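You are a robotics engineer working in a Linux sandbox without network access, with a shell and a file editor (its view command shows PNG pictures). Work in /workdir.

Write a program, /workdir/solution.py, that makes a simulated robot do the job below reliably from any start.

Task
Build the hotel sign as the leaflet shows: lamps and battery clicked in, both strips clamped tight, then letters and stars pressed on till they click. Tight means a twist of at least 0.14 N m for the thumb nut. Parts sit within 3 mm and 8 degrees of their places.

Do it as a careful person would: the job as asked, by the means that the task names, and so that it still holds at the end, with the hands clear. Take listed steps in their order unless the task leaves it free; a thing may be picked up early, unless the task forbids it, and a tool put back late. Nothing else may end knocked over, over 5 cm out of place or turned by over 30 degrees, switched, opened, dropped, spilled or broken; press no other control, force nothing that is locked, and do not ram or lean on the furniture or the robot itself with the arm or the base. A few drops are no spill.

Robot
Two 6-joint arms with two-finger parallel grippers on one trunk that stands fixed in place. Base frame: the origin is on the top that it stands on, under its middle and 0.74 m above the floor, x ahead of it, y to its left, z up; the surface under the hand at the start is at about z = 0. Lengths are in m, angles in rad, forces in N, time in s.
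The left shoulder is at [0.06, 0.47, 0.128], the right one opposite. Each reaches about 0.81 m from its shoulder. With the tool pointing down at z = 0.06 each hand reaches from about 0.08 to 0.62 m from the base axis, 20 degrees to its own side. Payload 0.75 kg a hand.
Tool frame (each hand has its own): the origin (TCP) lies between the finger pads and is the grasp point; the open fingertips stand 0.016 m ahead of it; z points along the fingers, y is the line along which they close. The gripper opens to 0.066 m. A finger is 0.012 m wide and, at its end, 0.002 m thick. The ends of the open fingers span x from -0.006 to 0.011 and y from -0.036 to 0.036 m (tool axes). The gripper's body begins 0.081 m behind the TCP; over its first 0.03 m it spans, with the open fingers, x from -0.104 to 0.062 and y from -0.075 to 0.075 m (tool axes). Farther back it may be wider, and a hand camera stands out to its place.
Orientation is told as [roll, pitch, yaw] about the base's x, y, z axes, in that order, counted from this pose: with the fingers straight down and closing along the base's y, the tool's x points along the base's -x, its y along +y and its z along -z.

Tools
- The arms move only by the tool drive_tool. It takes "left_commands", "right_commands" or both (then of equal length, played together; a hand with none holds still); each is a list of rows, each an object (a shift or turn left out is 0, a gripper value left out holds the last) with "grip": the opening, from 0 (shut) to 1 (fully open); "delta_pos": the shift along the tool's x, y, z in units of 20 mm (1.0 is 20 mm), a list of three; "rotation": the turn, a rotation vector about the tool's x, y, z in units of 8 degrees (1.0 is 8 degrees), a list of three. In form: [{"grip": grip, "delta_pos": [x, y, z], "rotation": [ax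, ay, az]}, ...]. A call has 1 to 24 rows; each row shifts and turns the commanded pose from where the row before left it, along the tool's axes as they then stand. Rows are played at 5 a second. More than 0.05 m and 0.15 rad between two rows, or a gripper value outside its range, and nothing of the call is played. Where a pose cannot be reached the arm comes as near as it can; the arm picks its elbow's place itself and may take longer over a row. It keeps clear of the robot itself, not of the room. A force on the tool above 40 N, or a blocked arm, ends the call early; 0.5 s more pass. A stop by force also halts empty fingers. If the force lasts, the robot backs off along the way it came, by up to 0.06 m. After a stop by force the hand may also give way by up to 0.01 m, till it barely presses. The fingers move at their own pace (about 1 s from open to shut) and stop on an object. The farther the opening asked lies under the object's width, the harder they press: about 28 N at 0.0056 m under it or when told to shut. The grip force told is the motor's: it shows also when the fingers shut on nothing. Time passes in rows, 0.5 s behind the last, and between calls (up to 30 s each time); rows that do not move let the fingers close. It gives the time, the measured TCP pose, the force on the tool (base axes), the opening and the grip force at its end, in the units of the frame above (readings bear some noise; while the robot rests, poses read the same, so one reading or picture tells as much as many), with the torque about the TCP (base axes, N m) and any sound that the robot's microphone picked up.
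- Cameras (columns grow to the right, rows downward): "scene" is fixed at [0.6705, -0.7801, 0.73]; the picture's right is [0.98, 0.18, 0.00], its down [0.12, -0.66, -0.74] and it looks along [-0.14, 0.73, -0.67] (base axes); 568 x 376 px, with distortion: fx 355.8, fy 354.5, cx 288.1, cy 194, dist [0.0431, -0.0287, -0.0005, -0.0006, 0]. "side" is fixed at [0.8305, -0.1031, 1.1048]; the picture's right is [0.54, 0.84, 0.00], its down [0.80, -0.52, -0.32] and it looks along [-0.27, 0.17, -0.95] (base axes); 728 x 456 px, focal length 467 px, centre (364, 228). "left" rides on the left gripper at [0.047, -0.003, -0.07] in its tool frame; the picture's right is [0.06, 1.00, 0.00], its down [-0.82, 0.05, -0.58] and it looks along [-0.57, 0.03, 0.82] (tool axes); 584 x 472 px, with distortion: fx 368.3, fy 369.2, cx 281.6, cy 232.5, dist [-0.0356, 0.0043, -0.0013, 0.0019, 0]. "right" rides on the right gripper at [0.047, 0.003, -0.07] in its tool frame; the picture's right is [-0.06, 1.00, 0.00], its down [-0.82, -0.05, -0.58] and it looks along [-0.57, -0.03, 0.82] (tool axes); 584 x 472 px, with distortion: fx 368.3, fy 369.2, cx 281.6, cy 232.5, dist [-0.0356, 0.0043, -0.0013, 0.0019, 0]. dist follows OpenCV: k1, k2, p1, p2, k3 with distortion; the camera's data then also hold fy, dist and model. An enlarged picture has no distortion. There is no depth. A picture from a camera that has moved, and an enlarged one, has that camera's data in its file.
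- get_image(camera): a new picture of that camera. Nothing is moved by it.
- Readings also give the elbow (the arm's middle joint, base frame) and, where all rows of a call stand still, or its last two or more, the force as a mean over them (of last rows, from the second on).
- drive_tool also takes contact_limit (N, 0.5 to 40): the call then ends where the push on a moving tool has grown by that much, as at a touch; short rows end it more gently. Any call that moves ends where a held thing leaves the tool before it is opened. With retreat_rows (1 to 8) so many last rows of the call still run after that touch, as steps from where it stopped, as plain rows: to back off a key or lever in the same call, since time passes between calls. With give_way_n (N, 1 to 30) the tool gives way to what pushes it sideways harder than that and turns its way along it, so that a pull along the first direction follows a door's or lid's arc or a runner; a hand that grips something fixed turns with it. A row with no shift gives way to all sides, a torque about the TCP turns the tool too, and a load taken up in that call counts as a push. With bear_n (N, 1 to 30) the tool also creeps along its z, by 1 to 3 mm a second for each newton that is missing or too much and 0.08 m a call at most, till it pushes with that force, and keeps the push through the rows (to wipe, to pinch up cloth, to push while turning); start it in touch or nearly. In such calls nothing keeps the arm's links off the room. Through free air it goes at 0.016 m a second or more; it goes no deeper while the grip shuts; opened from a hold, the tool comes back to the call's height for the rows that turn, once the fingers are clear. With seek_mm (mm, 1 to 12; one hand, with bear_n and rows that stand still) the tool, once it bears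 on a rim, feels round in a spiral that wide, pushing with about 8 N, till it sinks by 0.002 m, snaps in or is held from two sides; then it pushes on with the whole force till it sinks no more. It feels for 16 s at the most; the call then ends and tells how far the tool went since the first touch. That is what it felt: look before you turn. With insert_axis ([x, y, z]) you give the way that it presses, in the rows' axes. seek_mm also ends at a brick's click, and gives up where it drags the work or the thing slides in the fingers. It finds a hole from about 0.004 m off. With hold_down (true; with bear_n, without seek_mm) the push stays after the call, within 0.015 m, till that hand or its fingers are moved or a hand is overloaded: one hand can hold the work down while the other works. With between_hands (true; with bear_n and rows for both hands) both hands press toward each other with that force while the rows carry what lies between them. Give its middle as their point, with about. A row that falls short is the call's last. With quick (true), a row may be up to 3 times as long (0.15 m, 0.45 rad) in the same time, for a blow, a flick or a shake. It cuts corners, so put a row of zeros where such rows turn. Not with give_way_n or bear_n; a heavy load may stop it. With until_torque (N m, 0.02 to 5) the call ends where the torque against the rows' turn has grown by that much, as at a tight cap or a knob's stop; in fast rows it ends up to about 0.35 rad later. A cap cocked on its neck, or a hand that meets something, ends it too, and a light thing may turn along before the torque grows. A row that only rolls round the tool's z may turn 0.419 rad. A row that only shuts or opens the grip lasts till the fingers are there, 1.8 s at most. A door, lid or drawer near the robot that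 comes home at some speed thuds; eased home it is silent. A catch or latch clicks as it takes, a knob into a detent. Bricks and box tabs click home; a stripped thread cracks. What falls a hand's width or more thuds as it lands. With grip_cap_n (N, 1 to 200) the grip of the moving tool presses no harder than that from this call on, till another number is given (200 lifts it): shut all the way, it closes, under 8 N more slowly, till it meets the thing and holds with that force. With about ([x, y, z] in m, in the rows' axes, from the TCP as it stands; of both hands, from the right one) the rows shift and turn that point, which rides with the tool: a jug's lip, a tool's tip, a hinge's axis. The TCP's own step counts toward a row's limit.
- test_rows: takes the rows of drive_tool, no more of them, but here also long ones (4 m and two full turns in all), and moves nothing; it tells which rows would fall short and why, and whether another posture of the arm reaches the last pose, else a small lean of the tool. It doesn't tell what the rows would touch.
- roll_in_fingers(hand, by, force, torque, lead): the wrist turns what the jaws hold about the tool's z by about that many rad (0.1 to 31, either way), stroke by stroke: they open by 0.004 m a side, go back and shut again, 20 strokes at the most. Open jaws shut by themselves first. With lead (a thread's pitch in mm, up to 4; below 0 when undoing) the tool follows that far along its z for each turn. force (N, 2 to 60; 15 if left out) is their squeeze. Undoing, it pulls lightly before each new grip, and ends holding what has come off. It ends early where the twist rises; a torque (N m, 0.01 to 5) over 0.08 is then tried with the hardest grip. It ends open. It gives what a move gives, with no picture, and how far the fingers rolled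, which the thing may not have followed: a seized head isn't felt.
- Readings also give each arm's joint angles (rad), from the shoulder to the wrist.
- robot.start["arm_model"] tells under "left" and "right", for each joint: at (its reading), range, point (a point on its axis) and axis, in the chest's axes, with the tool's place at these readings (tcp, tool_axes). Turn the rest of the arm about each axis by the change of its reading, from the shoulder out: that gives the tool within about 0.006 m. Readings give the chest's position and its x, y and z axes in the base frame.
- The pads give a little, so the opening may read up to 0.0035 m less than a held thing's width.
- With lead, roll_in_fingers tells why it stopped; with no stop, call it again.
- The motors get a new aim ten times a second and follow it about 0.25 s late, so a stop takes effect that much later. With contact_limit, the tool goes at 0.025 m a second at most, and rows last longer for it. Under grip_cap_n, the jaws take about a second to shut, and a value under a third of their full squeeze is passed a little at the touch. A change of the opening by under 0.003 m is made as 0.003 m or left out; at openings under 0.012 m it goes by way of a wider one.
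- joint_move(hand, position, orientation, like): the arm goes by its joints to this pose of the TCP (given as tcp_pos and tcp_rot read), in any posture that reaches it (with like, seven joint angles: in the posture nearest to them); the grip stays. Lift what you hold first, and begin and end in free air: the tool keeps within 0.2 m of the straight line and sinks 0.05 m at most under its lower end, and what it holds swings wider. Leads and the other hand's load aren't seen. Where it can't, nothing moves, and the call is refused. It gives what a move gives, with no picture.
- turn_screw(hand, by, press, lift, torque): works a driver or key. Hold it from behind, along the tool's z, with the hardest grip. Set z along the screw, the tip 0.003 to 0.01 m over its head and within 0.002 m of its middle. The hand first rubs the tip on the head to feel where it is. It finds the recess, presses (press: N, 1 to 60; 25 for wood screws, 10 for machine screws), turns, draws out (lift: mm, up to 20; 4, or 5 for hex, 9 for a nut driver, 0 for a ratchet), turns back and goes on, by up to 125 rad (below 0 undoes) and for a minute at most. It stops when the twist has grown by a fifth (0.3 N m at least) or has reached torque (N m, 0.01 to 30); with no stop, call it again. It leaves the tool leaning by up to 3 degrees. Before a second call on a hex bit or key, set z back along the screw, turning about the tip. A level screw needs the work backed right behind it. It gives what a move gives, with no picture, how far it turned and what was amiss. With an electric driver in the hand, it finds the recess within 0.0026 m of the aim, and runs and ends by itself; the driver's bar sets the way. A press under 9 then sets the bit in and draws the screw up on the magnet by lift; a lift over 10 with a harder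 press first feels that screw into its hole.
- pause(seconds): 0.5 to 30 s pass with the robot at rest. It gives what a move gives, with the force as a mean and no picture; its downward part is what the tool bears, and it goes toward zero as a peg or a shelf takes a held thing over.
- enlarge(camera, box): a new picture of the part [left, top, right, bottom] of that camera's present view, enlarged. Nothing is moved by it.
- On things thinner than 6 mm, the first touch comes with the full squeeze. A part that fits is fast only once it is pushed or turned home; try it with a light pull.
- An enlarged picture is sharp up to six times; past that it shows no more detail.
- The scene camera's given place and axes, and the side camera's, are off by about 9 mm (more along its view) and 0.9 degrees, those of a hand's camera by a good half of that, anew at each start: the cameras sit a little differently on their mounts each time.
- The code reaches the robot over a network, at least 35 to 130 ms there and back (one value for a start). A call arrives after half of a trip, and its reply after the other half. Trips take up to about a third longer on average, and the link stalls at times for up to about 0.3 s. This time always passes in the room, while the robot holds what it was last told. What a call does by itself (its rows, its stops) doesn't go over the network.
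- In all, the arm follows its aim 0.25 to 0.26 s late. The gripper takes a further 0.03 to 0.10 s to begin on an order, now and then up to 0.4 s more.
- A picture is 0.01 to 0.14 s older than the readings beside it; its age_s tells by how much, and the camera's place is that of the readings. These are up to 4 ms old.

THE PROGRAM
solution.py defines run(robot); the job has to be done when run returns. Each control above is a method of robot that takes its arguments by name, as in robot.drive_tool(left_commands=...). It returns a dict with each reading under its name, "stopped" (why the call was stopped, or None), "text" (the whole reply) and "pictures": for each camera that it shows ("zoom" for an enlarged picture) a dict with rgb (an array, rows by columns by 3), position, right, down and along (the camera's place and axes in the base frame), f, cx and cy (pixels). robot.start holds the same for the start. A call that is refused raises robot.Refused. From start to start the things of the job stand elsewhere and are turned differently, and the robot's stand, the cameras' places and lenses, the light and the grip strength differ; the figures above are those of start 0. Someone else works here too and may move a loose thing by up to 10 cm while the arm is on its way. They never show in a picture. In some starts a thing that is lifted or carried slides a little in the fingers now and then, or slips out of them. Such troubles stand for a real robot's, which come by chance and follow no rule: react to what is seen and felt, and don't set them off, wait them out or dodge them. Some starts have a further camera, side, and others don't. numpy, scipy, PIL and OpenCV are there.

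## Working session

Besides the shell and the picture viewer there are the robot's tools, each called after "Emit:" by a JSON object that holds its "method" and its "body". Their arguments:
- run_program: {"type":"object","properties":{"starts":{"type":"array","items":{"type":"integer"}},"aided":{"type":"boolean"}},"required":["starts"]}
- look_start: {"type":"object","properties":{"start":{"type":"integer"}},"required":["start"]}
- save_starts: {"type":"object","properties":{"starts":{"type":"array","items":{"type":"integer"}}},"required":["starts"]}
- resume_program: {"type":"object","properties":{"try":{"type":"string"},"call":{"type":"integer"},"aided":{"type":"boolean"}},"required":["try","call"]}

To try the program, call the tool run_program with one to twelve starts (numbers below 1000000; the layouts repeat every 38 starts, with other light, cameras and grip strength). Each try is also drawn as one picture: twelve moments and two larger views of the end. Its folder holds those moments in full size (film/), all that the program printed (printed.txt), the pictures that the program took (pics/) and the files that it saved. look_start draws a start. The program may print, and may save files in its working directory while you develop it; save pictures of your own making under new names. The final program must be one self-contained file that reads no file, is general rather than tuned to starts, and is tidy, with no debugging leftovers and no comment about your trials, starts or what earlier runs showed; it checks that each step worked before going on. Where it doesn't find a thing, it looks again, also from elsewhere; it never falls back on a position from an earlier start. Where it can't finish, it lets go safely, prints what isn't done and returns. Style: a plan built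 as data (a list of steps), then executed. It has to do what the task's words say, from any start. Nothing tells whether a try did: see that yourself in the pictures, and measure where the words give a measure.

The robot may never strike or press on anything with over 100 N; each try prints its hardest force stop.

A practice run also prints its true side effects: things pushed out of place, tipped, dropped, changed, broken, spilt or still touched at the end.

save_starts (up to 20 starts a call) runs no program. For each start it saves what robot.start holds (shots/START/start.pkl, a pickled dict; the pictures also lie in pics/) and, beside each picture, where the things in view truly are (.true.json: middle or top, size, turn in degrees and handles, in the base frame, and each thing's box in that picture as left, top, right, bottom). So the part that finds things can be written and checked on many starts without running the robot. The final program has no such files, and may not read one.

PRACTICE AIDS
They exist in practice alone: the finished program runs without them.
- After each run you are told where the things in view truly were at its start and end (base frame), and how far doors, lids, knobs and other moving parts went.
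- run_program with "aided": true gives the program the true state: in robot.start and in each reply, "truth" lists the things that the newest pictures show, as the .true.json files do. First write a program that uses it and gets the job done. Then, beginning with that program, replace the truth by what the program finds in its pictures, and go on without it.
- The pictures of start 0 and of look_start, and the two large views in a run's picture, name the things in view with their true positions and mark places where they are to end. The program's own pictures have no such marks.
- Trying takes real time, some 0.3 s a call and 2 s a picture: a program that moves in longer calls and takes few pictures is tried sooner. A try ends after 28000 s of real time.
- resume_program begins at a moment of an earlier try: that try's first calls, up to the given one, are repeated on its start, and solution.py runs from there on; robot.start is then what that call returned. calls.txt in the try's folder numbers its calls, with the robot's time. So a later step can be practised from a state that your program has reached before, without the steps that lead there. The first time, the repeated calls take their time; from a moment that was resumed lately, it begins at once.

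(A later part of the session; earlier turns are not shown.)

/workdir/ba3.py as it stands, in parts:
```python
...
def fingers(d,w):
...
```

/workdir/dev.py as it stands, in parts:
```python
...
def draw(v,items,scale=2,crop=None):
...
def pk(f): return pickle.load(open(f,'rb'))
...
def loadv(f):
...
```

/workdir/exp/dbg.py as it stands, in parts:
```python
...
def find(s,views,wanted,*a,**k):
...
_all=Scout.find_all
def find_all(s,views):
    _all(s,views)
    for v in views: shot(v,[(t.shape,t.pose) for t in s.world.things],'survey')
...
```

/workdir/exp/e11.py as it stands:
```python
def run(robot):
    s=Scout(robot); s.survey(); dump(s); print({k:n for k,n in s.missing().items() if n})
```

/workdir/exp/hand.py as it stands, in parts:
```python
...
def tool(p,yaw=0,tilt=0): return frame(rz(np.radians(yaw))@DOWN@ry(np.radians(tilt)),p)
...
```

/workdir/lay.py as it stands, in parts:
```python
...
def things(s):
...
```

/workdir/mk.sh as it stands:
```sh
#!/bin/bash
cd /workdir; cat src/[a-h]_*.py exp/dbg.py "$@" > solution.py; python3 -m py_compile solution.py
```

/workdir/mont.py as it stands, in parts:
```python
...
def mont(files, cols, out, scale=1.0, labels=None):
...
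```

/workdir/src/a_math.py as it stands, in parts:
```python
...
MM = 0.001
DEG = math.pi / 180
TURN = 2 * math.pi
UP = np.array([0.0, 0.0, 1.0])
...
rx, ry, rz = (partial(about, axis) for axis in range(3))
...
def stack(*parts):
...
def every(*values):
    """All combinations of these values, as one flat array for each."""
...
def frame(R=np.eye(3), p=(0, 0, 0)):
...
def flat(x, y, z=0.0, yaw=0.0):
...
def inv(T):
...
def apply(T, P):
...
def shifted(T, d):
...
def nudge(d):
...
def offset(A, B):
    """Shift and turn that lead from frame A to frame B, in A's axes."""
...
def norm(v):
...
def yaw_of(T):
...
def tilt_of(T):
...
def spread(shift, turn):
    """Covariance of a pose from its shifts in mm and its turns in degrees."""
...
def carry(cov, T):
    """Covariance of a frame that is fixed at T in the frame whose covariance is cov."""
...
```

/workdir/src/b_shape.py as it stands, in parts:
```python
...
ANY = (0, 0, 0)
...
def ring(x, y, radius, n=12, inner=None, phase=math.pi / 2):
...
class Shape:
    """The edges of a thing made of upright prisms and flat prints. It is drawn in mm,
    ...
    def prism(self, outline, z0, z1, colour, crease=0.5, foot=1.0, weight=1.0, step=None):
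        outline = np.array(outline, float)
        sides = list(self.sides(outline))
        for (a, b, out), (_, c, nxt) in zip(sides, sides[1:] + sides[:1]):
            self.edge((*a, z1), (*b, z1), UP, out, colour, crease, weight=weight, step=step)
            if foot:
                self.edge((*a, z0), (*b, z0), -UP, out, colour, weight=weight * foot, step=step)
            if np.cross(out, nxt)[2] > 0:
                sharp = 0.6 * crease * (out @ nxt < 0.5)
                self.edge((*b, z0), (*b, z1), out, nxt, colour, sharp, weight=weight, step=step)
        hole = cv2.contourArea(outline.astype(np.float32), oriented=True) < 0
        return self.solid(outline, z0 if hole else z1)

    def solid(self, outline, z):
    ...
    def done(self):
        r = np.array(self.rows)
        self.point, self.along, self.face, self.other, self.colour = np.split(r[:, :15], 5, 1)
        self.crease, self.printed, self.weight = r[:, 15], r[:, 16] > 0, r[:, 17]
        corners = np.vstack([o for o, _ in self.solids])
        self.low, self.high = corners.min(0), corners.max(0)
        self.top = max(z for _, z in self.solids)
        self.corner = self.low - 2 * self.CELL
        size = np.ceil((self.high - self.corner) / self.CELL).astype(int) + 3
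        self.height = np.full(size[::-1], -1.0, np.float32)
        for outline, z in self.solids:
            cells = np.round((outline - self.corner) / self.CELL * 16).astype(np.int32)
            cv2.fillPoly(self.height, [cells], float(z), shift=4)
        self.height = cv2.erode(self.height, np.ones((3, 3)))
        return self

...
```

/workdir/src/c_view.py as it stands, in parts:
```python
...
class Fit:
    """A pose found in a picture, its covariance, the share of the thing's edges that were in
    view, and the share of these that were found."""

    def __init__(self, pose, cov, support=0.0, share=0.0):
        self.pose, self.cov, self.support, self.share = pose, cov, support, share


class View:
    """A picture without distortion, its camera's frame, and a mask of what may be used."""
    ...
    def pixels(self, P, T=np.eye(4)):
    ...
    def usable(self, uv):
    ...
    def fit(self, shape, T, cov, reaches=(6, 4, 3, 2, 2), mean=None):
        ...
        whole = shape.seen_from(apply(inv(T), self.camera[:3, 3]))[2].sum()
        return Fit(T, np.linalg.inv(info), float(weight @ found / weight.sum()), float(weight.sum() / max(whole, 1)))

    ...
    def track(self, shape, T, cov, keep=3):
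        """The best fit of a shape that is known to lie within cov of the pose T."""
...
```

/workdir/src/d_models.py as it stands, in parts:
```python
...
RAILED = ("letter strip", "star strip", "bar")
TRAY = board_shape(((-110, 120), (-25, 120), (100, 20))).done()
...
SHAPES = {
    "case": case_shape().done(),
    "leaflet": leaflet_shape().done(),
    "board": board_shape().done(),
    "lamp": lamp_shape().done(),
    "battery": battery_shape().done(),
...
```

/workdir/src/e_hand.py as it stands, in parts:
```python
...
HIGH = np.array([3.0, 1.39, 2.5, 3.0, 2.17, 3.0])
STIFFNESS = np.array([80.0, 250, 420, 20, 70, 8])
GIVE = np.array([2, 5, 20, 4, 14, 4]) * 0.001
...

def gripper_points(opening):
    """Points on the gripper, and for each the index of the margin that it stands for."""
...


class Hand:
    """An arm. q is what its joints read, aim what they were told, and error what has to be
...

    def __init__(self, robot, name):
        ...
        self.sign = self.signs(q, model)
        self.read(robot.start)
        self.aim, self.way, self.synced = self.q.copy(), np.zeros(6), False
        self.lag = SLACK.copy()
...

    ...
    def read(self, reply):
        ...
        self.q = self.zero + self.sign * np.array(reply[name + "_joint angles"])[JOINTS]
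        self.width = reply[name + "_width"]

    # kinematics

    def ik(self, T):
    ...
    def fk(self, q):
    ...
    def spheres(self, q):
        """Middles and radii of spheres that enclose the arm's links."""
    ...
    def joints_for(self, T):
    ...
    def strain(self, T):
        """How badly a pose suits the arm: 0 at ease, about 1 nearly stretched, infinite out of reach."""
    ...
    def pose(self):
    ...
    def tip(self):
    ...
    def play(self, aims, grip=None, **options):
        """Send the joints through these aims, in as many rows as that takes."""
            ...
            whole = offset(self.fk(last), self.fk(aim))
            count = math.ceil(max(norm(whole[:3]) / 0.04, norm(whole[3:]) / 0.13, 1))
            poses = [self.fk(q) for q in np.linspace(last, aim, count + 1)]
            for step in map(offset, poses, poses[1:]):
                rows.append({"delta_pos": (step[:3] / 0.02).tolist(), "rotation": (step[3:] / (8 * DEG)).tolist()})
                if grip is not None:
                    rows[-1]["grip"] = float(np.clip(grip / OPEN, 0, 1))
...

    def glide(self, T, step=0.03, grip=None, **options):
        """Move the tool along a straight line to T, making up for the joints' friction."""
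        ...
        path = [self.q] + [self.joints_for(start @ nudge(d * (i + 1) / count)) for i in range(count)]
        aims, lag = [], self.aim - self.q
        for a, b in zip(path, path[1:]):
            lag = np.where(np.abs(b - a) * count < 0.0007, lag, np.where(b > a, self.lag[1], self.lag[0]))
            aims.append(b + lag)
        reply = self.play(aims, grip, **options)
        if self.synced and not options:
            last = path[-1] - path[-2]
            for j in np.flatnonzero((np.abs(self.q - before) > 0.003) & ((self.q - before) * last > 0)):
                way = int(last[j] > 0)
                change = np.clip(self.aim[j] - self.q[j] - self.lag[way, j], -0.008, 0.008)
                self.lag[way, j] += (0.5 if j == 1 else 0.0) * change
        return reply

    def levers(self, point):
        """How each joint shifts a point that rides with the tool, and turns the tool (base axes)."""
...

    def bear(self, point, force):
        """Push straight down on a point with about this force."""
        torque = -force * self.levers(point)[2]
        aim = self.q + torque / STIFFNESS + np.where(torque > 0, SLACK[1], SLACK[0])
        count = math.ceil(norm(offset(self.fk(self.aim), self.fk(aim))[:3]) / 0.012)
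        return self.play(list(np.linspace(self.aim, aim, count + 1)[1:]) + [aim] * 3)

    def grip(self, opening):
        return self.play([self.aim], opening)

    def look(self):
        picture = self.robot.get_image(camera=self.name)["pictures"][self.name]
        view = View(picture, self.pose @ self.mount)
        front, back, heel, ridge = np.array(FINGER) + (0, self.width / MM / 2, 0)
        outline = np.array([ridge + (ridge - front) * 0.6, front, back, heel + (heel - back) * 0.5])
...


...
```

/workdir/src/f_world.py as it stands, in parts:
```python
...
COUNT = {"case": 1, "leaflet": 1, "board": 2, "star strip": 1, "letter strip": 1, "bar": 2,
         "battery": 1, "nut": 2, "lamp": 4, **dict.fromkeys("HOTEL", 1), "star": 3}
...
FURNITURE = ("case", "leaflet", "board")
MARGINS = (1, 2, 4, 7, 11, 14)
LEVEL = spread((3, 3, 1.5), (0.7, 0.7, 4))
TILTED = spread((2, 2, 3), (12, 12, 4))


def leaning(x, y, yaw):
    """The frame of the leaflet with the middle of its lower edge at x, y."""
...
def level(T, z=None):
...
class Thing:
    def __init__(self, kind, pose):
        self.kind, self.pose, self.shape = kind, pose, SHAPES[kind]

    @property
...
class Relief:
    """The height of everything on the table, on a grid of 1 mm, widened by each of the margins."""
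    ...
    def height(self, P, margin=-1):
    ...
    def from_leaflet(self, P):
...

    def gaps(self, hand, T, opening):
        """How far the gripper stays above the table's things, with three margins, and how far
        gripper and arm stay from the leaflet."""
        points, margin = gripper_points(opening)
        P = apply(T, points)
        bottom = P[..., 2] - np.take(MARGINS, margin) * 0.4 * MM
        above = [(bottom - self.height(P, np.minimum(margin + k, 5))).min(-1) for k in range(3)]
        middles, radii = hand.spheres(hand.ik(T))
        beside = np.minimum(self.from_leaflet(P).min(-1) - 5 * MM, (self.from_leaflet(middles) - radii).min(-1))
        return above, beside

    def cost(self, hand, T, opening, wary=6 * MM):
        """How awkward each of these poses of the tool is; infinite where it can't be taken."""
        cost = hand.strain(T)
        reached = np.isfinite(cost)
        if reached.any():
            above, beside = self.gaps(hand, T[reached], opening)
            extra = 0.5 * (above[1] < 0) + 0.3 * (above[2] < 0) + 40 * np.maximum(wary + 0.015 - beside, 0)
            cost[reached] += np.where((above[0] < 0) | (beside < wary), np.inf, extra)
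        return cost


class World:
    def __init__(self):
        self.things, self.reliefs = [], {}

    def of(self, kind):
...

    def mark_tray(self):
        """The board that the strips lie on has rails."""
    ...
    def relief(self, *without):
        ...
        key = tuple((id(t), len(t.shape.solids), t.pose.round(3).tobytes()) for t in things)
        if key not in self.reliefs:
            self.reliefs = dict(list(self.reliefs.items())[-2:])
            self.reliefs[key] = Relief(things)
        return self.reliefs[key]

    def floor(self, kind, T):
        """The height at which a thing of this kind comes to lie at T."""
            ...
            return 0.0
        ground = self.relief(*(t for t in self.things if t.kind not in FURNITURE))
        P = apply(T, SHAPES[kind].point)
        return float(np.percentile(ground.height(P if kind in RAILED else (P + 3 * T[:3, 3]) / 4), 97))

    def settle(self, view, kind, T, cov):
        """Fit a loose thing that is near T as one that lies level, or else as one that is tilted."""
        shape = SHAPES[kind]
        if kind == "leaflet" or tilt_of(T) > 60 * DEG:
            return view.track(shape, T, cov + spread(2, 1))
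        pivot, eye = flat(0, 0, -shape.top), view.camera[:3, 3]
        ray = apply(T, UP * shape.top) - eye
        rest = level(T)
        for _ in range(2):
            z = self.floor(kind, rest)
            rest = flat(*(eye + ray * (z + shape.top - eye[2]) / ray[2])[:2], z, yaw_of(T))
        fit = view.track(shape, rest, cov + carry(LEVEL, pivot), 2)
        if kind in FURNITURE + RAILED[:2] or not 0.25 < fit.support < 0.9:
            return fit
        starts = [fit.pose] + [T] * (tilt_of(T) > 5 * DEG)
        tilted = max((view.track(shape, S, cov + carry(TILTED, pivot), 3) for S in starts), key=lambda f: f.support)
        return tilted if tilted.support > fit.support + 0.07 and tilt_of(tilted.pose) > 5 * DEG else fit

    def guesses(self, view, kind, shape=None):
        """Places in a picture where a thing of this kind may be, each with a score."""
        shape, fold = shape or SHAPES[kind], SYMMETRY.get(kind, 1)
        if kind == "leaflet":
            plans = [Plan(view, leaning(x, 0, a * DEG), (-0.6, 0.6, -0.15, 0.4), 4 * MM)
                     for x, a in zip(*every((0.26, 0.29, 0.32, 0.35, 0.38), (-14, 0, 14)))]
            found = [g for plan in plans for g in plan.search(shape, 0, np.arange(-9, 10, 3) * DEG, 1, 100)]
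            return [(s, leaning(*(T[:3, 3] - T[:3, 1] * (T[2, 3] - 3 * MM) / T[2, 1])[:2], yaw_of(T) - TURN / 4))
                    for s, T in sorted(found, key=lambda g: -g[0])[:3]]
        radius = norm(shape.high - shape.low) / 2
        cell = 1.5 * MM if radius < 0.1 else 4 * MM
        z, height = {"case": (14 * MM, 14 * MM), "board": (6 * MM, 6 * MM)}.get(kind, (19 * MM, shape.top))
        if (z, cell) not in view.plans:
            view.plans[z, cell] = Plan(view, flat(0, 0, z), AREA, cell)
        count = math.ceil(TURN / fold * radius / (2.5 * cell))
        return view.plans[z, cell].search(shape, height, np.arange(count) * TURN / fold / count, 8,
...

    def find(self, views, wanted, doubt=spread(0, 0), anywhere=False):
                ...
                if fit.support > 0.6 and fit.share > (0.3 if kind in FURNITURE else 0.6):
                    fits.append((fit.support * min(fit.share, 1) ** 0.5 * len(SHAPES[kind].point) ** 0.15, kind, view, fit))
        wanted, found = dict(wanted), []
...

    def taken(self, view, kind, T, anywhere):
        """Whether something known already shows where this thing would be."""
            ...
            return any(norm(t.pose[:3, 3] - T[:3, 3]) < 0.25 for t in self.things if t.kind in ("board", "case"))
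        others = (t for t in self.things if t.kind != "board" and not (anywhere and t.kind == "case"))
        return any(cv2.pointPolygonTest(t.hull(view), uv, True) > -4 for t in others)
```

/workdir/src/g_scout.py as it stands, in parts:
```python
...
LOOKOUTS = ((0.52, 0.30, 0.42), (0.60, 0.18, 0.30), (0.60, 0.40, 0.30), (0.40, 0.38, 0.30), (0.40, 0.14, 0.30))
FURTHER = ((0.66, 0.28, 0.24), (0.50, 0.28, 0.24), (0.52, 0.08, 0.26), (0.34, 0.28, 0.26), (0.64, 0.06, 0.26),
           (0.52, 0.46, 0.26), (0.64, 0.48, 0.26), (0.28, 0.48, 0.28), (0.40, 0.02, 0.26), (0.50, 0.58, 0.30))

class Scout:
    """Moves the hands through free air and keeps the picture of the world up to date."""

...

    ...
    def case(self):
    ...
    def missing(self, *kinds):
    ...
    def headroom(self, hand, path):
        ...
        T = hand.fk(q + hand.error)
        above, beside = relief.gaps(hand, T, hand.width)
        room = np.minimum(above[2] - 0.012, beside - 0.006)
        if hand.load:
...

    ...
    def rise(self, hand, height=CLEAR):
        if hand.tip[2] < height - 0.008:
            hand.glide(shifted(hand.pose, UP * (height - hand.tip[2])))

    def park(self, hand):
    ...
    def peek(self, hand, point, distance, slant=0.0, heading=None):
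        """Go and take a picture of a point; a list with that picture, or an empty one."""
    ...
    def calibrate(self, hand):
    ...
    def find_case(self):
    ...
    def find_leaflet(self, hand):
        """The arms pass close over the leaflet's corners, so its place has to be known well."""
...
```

```bash
cd /workdir && cp -r src src_v2 && python3 - <<'E'
import re
def sub(f,a,b,n=1):
    s=open(f).read(); assert s.count(a)>=1,(f,a); open(f,'w').write(s.replace(a,b) if n==0 else s.replace(a,b,n))
# ---- shapes: holes set the height, solids raise it
f='src/b_shape.py'
sub(f,'''        hole = cv2.contourArea(outline.astype(np.float32), oriented=True) < 0
        return self.solid(outline, z0 if hole else z1)
''','''        return self.solid(outline, z0 if self.is_hole(outline) else z1)

    @staticmethod
    def is_hole(outline):
        return cv2.contourArea(outline.astype(np.float32), oriented=True) < 0
''')
sub(f,'''            cv2.fillPoly(self.height, [cells], float(z), shift=4)
''','''            filled = cv2.fillPoly(self.height.copy(), [cells], float(z), shift=4)
            self.height = filled if self.is_hole(outline) else np.maximum(self.height, filled)
''')
# ---- hand
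f='src/e_hand.py'
s=open(f).read()
a=s.index('def gripper_points'); b=s.index('class Hand')
s=s[:a]+'''def above(T, height):
    """The tool drawn back from T: straight up at first, then along its fingers."""
    return shifted(T, UP * height - max(height - 0.03, 0) * T[..., :3, 2] * (1, 1, 0))


def gripper_points():
    """Points on the shut gripper, the finger that each rides on, and the margin that it stands for."""
    rows = []
    for z in (15.5, 11, 6, 0, -7, -15, -25, -38, -52, -66):
        back = 15.5 - z
        for x in np.linspace(-1.1 - 0.34 * back, 9.2 + 0.2 * back, 3):
            rows += [(x, k * (2.2 + 0.39 * back), z, k, (back > 12) + 2 * (back > 35)) for k in (-1, 1)]
    rows += [(x, 0, 15.5, k, 0) for x in (-1.1, 9.2) for k in (-1, 1)]
    rows += [(x, y, -81, 0, 4) for x in np.linspace(-104, 62, 8) for y in np.linspace(-75, 75, 7)]
    rows += [(x, y, -58, 0, 3) for x in (40, 52, 64) for y in (-22, -8, 8, 22)]
    rows = np.array(rows)
    return rows[:, :3] * MM, rows[:, 3:4], rows[:, 4].astype(int)


GRIPPER = gripper_points()


'''+s[b:]
open(f,'w').write(s)
sub(f,"STIFFNESS = np.array([80.0, 250, 420, 20, 70, 8])","STIFFNESS = np.array([80.0, 230, 400, 25, 100, 8])")
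sub(f,'''        self.read(robot.start)
''','''        self.heard = ""
        self.read(robot.start)
''')
sub(f,'''        self.width = reply[name + "_width"]
''','''        self.width = reply[name + "_width"]
        self.force = np.array(reply.get(name + "_mean force", reply[name + "_force"]))
        self.heard += reply.get("heard", "")
''')
sub(f,'''            count = math.ceil(max(norm(whole[:3]) / 0.04, norm(whole[3:]) / 0.13, 1))
''','''            rolls = np.array_equal(aim[:5], last[:5])
            turns = abs(aim[5] - last[5]) / 0.4 if rolls else norm(whole[3:]) / 0.13
            count = math.ceil(max(norm(whole[:3]) / 0.04, turns, 1))
''')
sub(f,'''                rows.append({"delta_pos": (step[:3] / 0.02).tolist(), "rotation": (step[3:] / (8 * DEG)).tolist()})
''','''                step = (step / np.repeat([0.02, 8 * DEG], 3)).round(6).tolist()
                rows.append({"delta_pos": step[:3], "rotation": step[3:]})
''')
s=open(f).read()
a=s.index('    def bear'); b=s.index('    def look')
s=s[:a]+'''    def bear(self, point, force):
        """Tell the joints what it takes to meet this force at a point that rides with the tool."""
        aim = self.q + self.lag.mean(0) - self.levers(point)[:3].T @ force / STIFFNESS
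        count = math.ceil(norm(offset(self.fk(self.aim), self.fk(aim))[:3]) / 0.01)
        return self.play(list(np.linspace(self.aim, aim, count + 1)[1:]) + [aim] * 3)

    def roll(self, angle, **options):
        aim = np.r_[self.aim[:5], angle]
        return self.play([aim] * 3, **options)

    def grip(self, opening, **options):
        return self.play([self.aim], opening, **options)

'''+s[b:]
open(f,'w').write(s)
# ---- world
f='src/f_world.py'
s=open(f).read()
a=s.index('    def gaps'); b=s.index('class World')
s=s[:a]+'''    def gaps(self, hand, T, opening):
        """How far the gripper stays above the table's things, with three margins, and how far
        gripper and arm stay from the leaflet."""
        points, finger, margin = GRIPPER
        P = apply(T, points) + finger * (T[:, :3, 1] * np.reshape(opening, (-1, 1)) / 2)[:, None]
        bottom = P[..., 2] - np.take(MARGINS, margin) * 0.4 * MM
        over = [(bottom - self.height(P, np.minimum(margin + k, 5))).min(-1) for k in range(3)]
        middles, radii = hand.spheres(hand.ik(T))
        beside = np.minimum(self.from_leaflet(P).min(-1) - 5 * MM, (self.from_leaflet(middles) - radii).min(-1))
        return over, beside

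    def cost(self, hand, T, opening, wary=6 * MM):
        """How awkward each of these poses of the tool is; infinite where it can't be taken."""
        shape = T.shape[:-2]
        T, opening = T.reshape(-1, 4, 4), np.broadcast_to(opening, shape).ravel()
        cost = hand.strain(T)
        reached = np.flatnonzero(np.isfinite(cost))
        for part in (reached[i:i + 1000] for i in range(0, len(reached), 1000)):
            over, beside = self.gaps(hand, T[part], opening[part])
            extra = 0.5 * (over[1] < 0) + 0.3 * (over[2] < 0) + 40 * np.maximum(wary + 0.015 - beside, 0)
            cost[part] += np.where((over[0] < 0) | (beside < wary), np.inf, extra)
        return cost.reshape(shape)


'''+s[b:]
a=s.index('    def settle'); b=s.index('    def guesses')
s=s[:a]+'''    def settle(self, view, kind, T, cov):
        """Fit a loose thing that is near T as one that lies level, or else tilted or on its side."""
        shape = SHAPES[kind]
        if kind == "leaflet" or tilt_of(T) > TOPPLED:
            return view.track(shape, T, cov + spread(2, 1))
        pivot, eye = flat(0, 0, -shape.top), view.camera[:3, 3]
        ray = apply(T, UP * shape.top) - eye
        rest = level(T)
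        for _ in range(2):
            z = self.floor(kind, rest)
            rest = flat(*(eye + ray * (z + shape.top - eye[2]) / ray[2])[:2], z, yaw_of(T))
        fit = view.track(shape, rest, cov + carry(LEVEL, pivot), 2)
        if kind in FURNITURE + RAILED[:2] or not 0.25 < fit.support < 0.9:
            return fit
        others = []
        if self.uneven(kind, fit.pose):
            starts = [fit.pose] + [T] * (tilt_of(T) > 5 * DEG)
            others += [view.track(shape, S, cov + carry(TILTED, pivot), 3) for S in starts]
        if kind in ("lamp", "battery"):
            for k in (-1, 1):
                roll = frame(rx(k * TURN / 4), (0, k * shape.top / 2, shape.high[1]))
                others.append(view.track(shape, level(fit.pose, z) @ roll, carry(cov + LEVEL + spread(2, 0), roll), 3))
        return max([fit] + [f for f in others if f.support > fit.support + 0.07 and tilt_of(f.pose) > 5 * DEG],
                   key=lambda f: f.support)

    def uneven(self, kind, T):
        """Whether there is an edge or another thing here that a thing could be propped on."""
        size = norm(SHAPES[kind].high)
        others = (t for t in self.things if t.kind not in FURNITURE)
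        beside = any(0.012 < norm(t.pose[:2, 3] - T[:2, 3]) < size + min(norm(t.shape.high), 0.03) for t in others)
        return beside or np.ptp(self.ground().height(apply(T, SHAPES[kind].point * 1.4))) > 2 * MM

'''+s[b:]
s=s.replace('''        ground = self.relief(*(t for t in self.things if t.kind not in FURNITURE))
        P = apply(T, SHAPES[kind].point)
        return float(np.percentile(ground.height(P''','''        P = apply(T, SHAPES[kind].point)
        return float(np.percentile(self.ground().height(P''')
s=s.replace('''    def floor(self''','''    def ground(self):
        return self.relief(*(t for t in self.things if t.kind not in FURNITURE))

    def floor(self''')
s=s.replace('''TILTED = spread((2, 2, 3), (12, 12, 4))
''','''TILTED = spread((2, 2, 3), (12, 12, 4))
TOPPLED = 50 * DEG
''')
s=s.replace('''        self.kind, self.pose, self.shape = kind, pose, SHAPES[kind]
''','''        self.kind, self.pose, self.shape, self.misses = kind, pose, SHAPES[kind], 0
''')
s=s.replace('''        self.things, self.reliefs = [], {}
''','''        self.things, self.built, self.reliefs = [], [], {}
''')
s=s.replace('''    def taken(self''','''    def check(self, view):
        """Correct the loose things that a picture shows, and forget those that it should show but doesn't."""
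        for thing in [t for t in self.things if t.kind not in ("case", "leaflet")]:
            if view.usable(view.pixels(thing.shape.point, thing.pose)).mean() > (0.4 if thing.kind == "board" else 0.8):
                fit = self.settle(view, thing.kind, thing.pose, spread(2, 2))
                if fit.support > 0.55:
                    thing.pose = fit.pose
                else:
                    self.things.remove(thing)

    def taken(self''')
s=s.replace('''        others = (t for t in self.things if t.kind != "board" and not (anywhere and t.kind == "case"))
''','''        others = [t for t in self.things if t.kind != "board" and not (anywhere and t.kind == "case")]
        others += [Thing(kind, case.pose @ seat) for case in self.of("case") for like, seat in self.built if like == kind]
''')
s=s.replace("list(self.reliefs.items())[-2:]","list(self.reliefs.items())[-3:]")
s=s.replace('''        if key not in self.reliefs:
            self.reliefs = dict(list(self.reliefs.items())[-3:])
            self.reliefs[key] = Relief(things)
        return self.reliefs[key]''','''        relief = self.reliefs.pop(key, None) or Relief(things)
        self.reliefs = dict(list(self.reliefs.items())[-3:] + [(key, relief)])
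        return relief''')
open(f,'w').write(s)
# ---- scout
f='src/g_scout.py'
sub(f,"above, beside = relief.gaps(hand, T, hand.width)\n        room = np.minimum(above[2]","over, beside = relief.gaps(hand, T, hand.width)\n        room = np.minimum(over[2]")
sub(f,"hand.glide(shifted(hand.pose, UP * (height - hand.tip[2])))","""for step in sorted({min(0.03, height - hand.tip[2]), height - hand.tip[2]}):
                hand.glide(above(start, step))""")
sub(f,'''        if hand.tip[2] < height - 0.008:
            for step in sorted({min(0.03, height - hand.tip[2]), height - hand.tip[2]}):
                hand.glide(above(start, step))''','''        start, way = hand.pose, height - hand.tip[2]
        if way > 0.008:
            hand.glide(above(start, min(way, 0.03)), above(start, way))''')
s=open(f).read()
a=s.index('FURTHER ='); b=s.index('class Scout')
s=s[:a]+'\n\n'+s[b:]
a=s.index('    def find_all')
s=s[:a]+'''    def find_all(self, views, anywhere=False):
        world = self.world
        world.find(views, self.missing("board"), spread((3, 3, 1), 1))
        world.find(views, self.missing(*RAILED[:2]), spread((3, 3, 8), 0), anywhere)
        world.mark_tray()
        world.find(views, {kind: n for kind, n in self.missing().items() if kind not in FURNITURE}, anywhere=anywhere)

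    def nearer(self, point):
        return min(self.hands, key=lambda hand: norm(point - hand.shoulder))

    def hunt(self, kind, near, tries):
        """Look for a missing thing from ever more places, beginning with those near a point."""
        places = [np.r_[near[:2], 0]] + list(stack(*every((0.3, 0.42, 0.54, 0.66), np.arange(-0.54, 0.55, 0.12)), 0))
        for k, place in enumerate(sorted(places, key=lambda p: norm(p - places[0]))[:tries]):
            if self.missing(kind)[kind] > 0:
                self.find_all(self.peek(self.nearer(place), place, 0.25, 15 * DEG * (k % 2)), anywhere=tries > 12)

    def home(self, kind):
        """The middle of the board on which a kind is handed out."""
        tray = kind in RAILED + ("battery", "nut")
        boards = [t.pose[:3, 3] for t in self.world.of("board") if (t.shape is TRAY) == tray]
        return boards[0] if boards else self.case.pose[:3, 3]

    def survey(self):
        world = self.world
        if not world.find([View(self.robot.start["pictures"]["scene"])], {"leaflet": 1}, spread((12, 8, 8), 2)):
            world.things += [Thing("leaflet", leaning(x, y, 0)) for x in (0.29, 0.35) for y in (-0.17, 0.17)]
        self.find_case()
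        for hand in (self.right, self.left):
            self.calibrate(hand)
            if hand is self.right:
                self.find_leaflet(hand)
            self.find_all([view for x, y, distance in LOOKOUTS
                           for view in self.peek(hand, (x, y * hand.side, 0), distance)])
        for kind in self.expected:
            if kind not in FURNITURE:
                self.hunt(kind, self.home(kind), 10)
'''
open(f,'w').write(s)
f='src/e_hand.py'
s=open(f).read()
a=s.index('    def glide'); b=s.index('        aims, lag = [], self.aim')
s=s[:a]+'''    def glide(self, *poses, step=0.03, grip=None, **options):
        """Move the tool along straight lines through these poses, making up for the joints' friction."""
        before, path = self.q, [self.q]
        for start, end in zip((self.pose,) + poses, poses):
            d = offset(start, end)
            count = math.ceil(max(norm(d[:3]) / step, norm(d[3:]) / 0.1))
            path += [self.joints_for(start @ nudge(d * (i + 1) / count)) for i in range(count)]
'''+s[b:]
s=s.replace("np.abs(b - a) * count < 0.0007","np.abs(b - a) * len(path) < 0.001")
s=s.replace('''        if self.synced and not options:
            last = path[-1] - path[-2]
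            for j in np.flatnonzero((np.abs(self.q - before) > 0.003) & ((self.q - before) * last > 0)):
                way = int(last[j] > 0)
                change = np.clip(self.aim[j] - self.q[j] - self.lag[way, j], -0.008, 0.008)
                self.lag[way, j] += (0.5 if j == 1 else 0.0) * change
''','''        moved = self.q[1] - before[1]
        if self.synced and not options and abs(moved) > 0.003 and moved * (path[-1] - path[-2])[1] > 0:
            way = int(moved > 0)
            self.lag[way, 1] += 0.5 * np.clip(self.aim[1] - self.q[1] - self.lag[way, 1], -0.008, 0.008)
''')
s=s.replace("count = math.ceil(max(norm(d[:3]) / step, norm(d[3:]) / 0.1))","count = math.ceil(max(norm(d[:3]) / step, norm(d[3:]) / 0.1) - 1e-6)")
open(f,'w').write(s)
E
sed -i 's/\[a-h\]_/[a-m]_/' mk.sh dev.py; sed -i 's/def find_all(s,views):/def find_all(s,views,**k):/; s/    _all(s,views)/    _all(s,views,**k)/' exp/dbg.py; ./mk.sh exp/e11.py
cat > tmp/t.py <<'E'
from dev import *
w=World(); d=pk('runs/017_start8/world.pkl')
for k,T,tr in d['things']:
    if k in FURNITURE:
        w.things.append(Thing(k,T))
        if tr: w.things[-1].shape=TRAY
for rng in (range(1,6),range(6,11)):
    vs=[loadv(f'runs/017_start8/v{i:03d}_survey.pkl')[0] for i in rng]; t=time.time()
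    w.find(vs,{k:COUNT[k]-len(w.of(k)) for k in RAILED[:2]},spread((3,3,8),0))
    for o in w.find(vs,{k:n-len(w.of(k)) for k,n in COUNT.items() if k not in FURNITURE}): print(o.kind,round(o.fit.support,2),o.pose[:3,3]*1000,round(tilt_of(o.pose)/DEG))
    print(time.time()-t)
E
PYTHONPATH=. python3 tmp/t.py
```

```text
Traceback (most recent call last):
  File "/workdir/tmp/t.py", line 1, in <module>
    from dev import *
  File "/workdir/dev.py", line 3, in <module>
    for _f in sorted(glob.glob('/workdir/src/[a-m]_*.py')): exec(compile(open(_f).read(),_f,'exec'),_ns)
                                                            ~~~~^^^^^^^^^^^^^^^^^^^^^^^^^^^^^^^^^^^^^^^^
  File "/workdir/src/a_math.py", line 5, in <module>
    import cv2
ModuleNotFoundError: No module named 'cv2'
```

```bash
cd /workdir; echo "PP=$PYTHONPATH"; ls src; PYTHONPATH=$PYTHONPATH:. python3 tmp/t.py
```

```text
a_math.py
b_shape.py
c_view.py
d_models.py
e_hand.py
f_world.py
g_scout.py
battery 0.98 [ 564.51 -249.      4.95] 9
bar 0.96 [ 460.1  -276.33   15.6 ] 0
nut 0.91 [ 650.99 -280.17    6.88] 0
bar 0.89 [ 460.27 -226.63   14.59] 1
nut 0.86 [ 613.36 -288.45    6.81] 0
13.572170495986938
O 0.93 [596.15 170.74   4.43] 14
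lamp 0.97 [387.92 365.73   6.49] 0
lamp 0.97 [453.03 384.13  12.4 ] 90
lamp 0.96 [487.15 160.47   9.11] 90
lamp 0.94 [365.17 419.02  10.89] 90
E 0.9 [519.2  247.91   3.76] 1
L 0.95 [690.61 279.98   0.15] 8
H 0.89 [628.64 295.78   3.02] 1
T 0.86 [622.91 354.29   4.4 ] 0
star 0.8 [387.83 270.36   3.39] 13
star 0.68 [463.45 301.27   3.84] 0
5.96378231048584
```

```bash
cd /workdir && python3 - <<'E'
def sub(f,a,b,n=1):
    s=open(f).read(); assert s.count(a)>=1,(f,a); open(f,'w').write(s.replace(a,b,n))
f='src/c_view.py'
sub(f,'''    """A pose found in a picture, its covariance, the share of the thing's edges that were in
    view, and the share of these that were found."""

    def __init__(self, pose, cov, support=0.0, share=0.0):
        self.pose, self.cov, self.support, self.share = pose, cov, support, share
''','''    """A pose found in a picture, its covariance, the share of the thing's edges that were in
    view, and the share of these that were found (support). Evidence also grows with their number."""

    def __init__(self, pose, cov, support=0.0, share=0.0, edges=0.0):
        self.pose, self.cov, self.support, self.share = pose, cov, support, share
        self.evidence = edges * (support - 0.35)
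''')
sub(f,"return Fit(T, np.linalg.inv(info), float(weight @ found / weight.sum()), float(weight.sum() / max(whole, 1)))",
"edges = weight.sum()\n        return Fit(T, np.linalg.inv(info), weight @ found / edges, edges / max(whole, 1), edges)")
f='src/f_world.py'
s=open(f).read()
a=s.index('    def settle'); b=s.index('    def uneven')
s=s[:a]+'''    def settle(self, view, kind, T, cov):
        """Fit a loose thing that is near T as one that lies level, or else tilted or on its side."""
        shape = SHAPES[kind]
        if kind == "leaflet":
            return view.track(shape, T, cov + spread(2, 1))
        pivot, eye = flat(0, 0, -shape.top), view.camera[:3, 3]
        ray = apply(T, UP * shape.top / 2) + UP * shape.top / 2 - eye
        rest = level(T)
        for _ in range(2):
            z = self.floor(kind, rest)
            rest = flat(*(eye + ray * (z + shape.top - eye[2]) / ray[2])[:2], z, yaw_of(T))
        fit = view.track(shape, rest, cov + carry(LEVEL, pivot), 2)
        if kind in FURNITURE + RAILED[:2] or not 0.25 < fit.support < 0.9:
            return fit
        others = []
        if self.uneven(kind, fit.pose):
            starts = [fit.pose] + [T] * (5 * DEG < tilt_of(T) < TOPPLED)
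            others += [view.track(shape, S, cov + carry(TILTED, pivot), 3) for S in starts]
        if kind in ("lamp", "battery"):
            for k in (-1, 1):
                roll = frame(rx(k * TURN / 4), (0, k * shape.top / 2, shape.high[1]))
                others.append(view.track(shape, level(fit.pose, z) @ roll, carry(cov + LEVEL + spread(2, 0), roll), 3))
        return max([fit] + [f for f in others if f.evidence > 1.15 * fit.evidence and tilt_of(f.pose) > 5 * DEG],
                   key=lambda f: f.evidence)

'''+s[b:]
s=s.replace("fits.append((fit.support * min(fit.share, 1) ** 0.5 * len(SHAPES[kind].point) ** 0.15, kind, view, fit))","fits.append((fit.support * min(fit.share, 1) ** 0.35 * fit.evidence ** 0.15, kind, view, fit))")
open(f,'w').write(s)
E
python3 tmp/t.py; cat > tmp/t2.py <<'E'
from dev import *
d=pk('runs/017_start8/world.pkl'); w=World()
for k,T,tr in d['things']:
    if k in FURNITURE: w.things.append(Thing(k,T))
ims=[];lab=[]
for i in (7,8,9,10):
    v=loadv(f'runs/017_start8/v{i:03d}_survey.pkl')[0]
    for k,T,_ in d['things']:
        if k=='star' and v.usable(v.pixels(SHAPES[k].point,T)).mean()>0.9:
            f=w.settle(v,k,T,spread(2,2)); uv=v.pixels(UP*0.007,f.pose)
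            ims+= [draw(v,[],4,(*uv,36)),draw(v,[(SHAPES[k],f.pose)],4,(*uv,36))]; lab+=['','%.2f t%d'%(f.support,tilt_of(f.pose)/DEG)]
mont(ims[:12],6,'tmp/m.png',labels=lab[:12])
E
python3 tmp/t2.py
```

```text
battery 0.98 [ 564.51 -249.      4.95] 9
bar 0.96 [ 460.1  -276.33   15.6 ] 0
bar 0.89 [ 460.27 -226.63   14.59] 1
nut 0.91 [ 650.99 -280.17    6.88] 0
nut 0.86 [ 613.36 -288.45    6.81] 0
13.194104671478271
lamp 0.97 [386.77 365.08   6.39] 0
lamp 0.96 [449.07 381.88   6.19] 0
O 0.93 [596.15 170.74   4.43] 14
E 0.9 [519.2  247.91   3.76] 1
L 0.95 [690.61 279.98   0.15] 8
H 0.89 [628.64 295.78   3.02] 1
lamp 0.89 [365.03 418.93   5.83] 25
T 0.86 [622.91 354.29   4.4 ] 0
star 0.73 [391.98 271.68   4.88] 0
star 0.68 [463.45 301.27   3.84] 0
lamp 0.66 [487.15 149.21  10.07] 89
6.051900863647461
```

View /workdir/tmp/m.png

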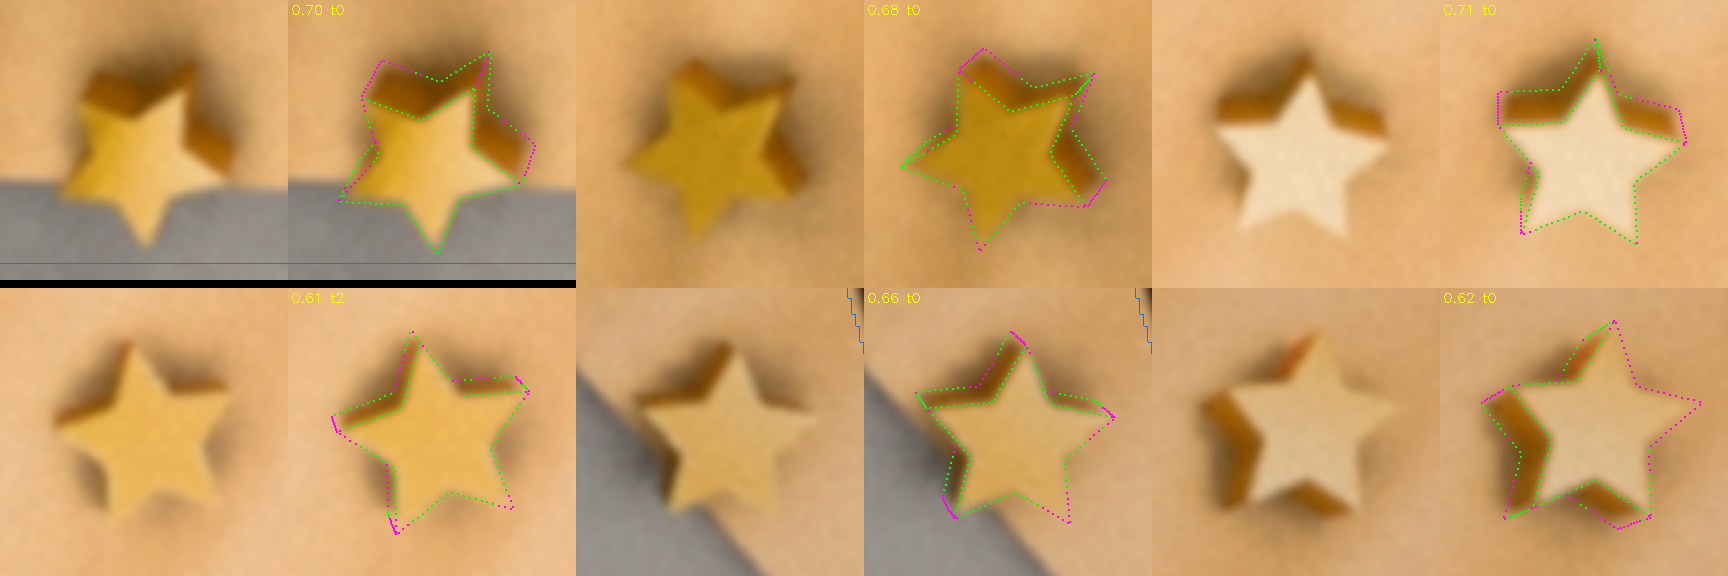

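```bash
cd /workdir && cat > tmp/t2.py <<'E'
from dev import *
import itertools
d=pk('runs/017_start8/world.pkl'); w=World()
for k,T,tr in d['things']:
    if k in FURNITURE: w.things.append(Thing(k,T))
cases=[]
for r in ['017_start8','017_start30']:
  d=pk(f'runs/{r}/world.pkl')
  for i in (7,8,9,10):
    v=loadv(f'runs/{r}/v{i:03d}_survey.pkl')[0]
    for k,T,_ in d['things']:
        if k=='star' and v.usable(v.pixels(SHAPES[k].point,T)).mean()>0.9:
            cases.append((v,v.track(SHAPES[k],level(T,0.006),spread((4,4,1),(0.5,0.5,4))).pose))
res=[]
for R,r,h in itertools.product((18,19,20,21),(8.5,9,9.5,10),(11,12,13,14)):
    s=Shape(1.2).prism(ring(0,0,R,10,r),0,h,ANY,crease=1).done()
    res.append((np.mean([v.fit(s,level(T,0.006),spread((2,2,0.7),(0.5,0.5,3)),(3,2,2)).support for v,T in cases]),R,r,h))
print(len(cases),[tuple(np.round(x,3).tolist()) for x in sorted(res)[::-1][:8]])
ims=[];lab=[]; sh=SHAPES['lamp']
for i in (6,7,10):
    v=loadv(f'runs/017_start8/v{i:03d}_survey.pkl')[0]
    for k in (0,-1,1):
        roll=frame(rx(k*TURN/4),(0,0,abs(k)*0.009)) @ flat(0,0,-abs(k)*0.006)
        f=v.track(sh,flat(0.488,0.155,0,0)@roll,carry(LEVEL+spread(2,0),roll)); uv=v.pixels(UP*0.007,f.pose)
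        ims.append(draw(v,[(sh,f.pose)],3,(*uv,40))); lab.append('%d %.2f e%.0f'%(k,f.support,f.evidence))
mont(ims,9,'tmp/m.png',labels=lab)
E
python3 tmp/t2.py
```

```text
12 [(0.775, 18.0, 10.0, 12.0), (0.775, 18.0, 9.5, 12.0), (0.771, 18.0, 10.0, 11.0), (0.769, 18.0, 9.5, 13.0), (0.76, 18.0, 10.0, 13.0), (0.76, 18.0, 9.5, 11.0), (0.759, 19.0, 9.5, 11.0), (0.752, 18.0, 9.5, 14.0)]
```

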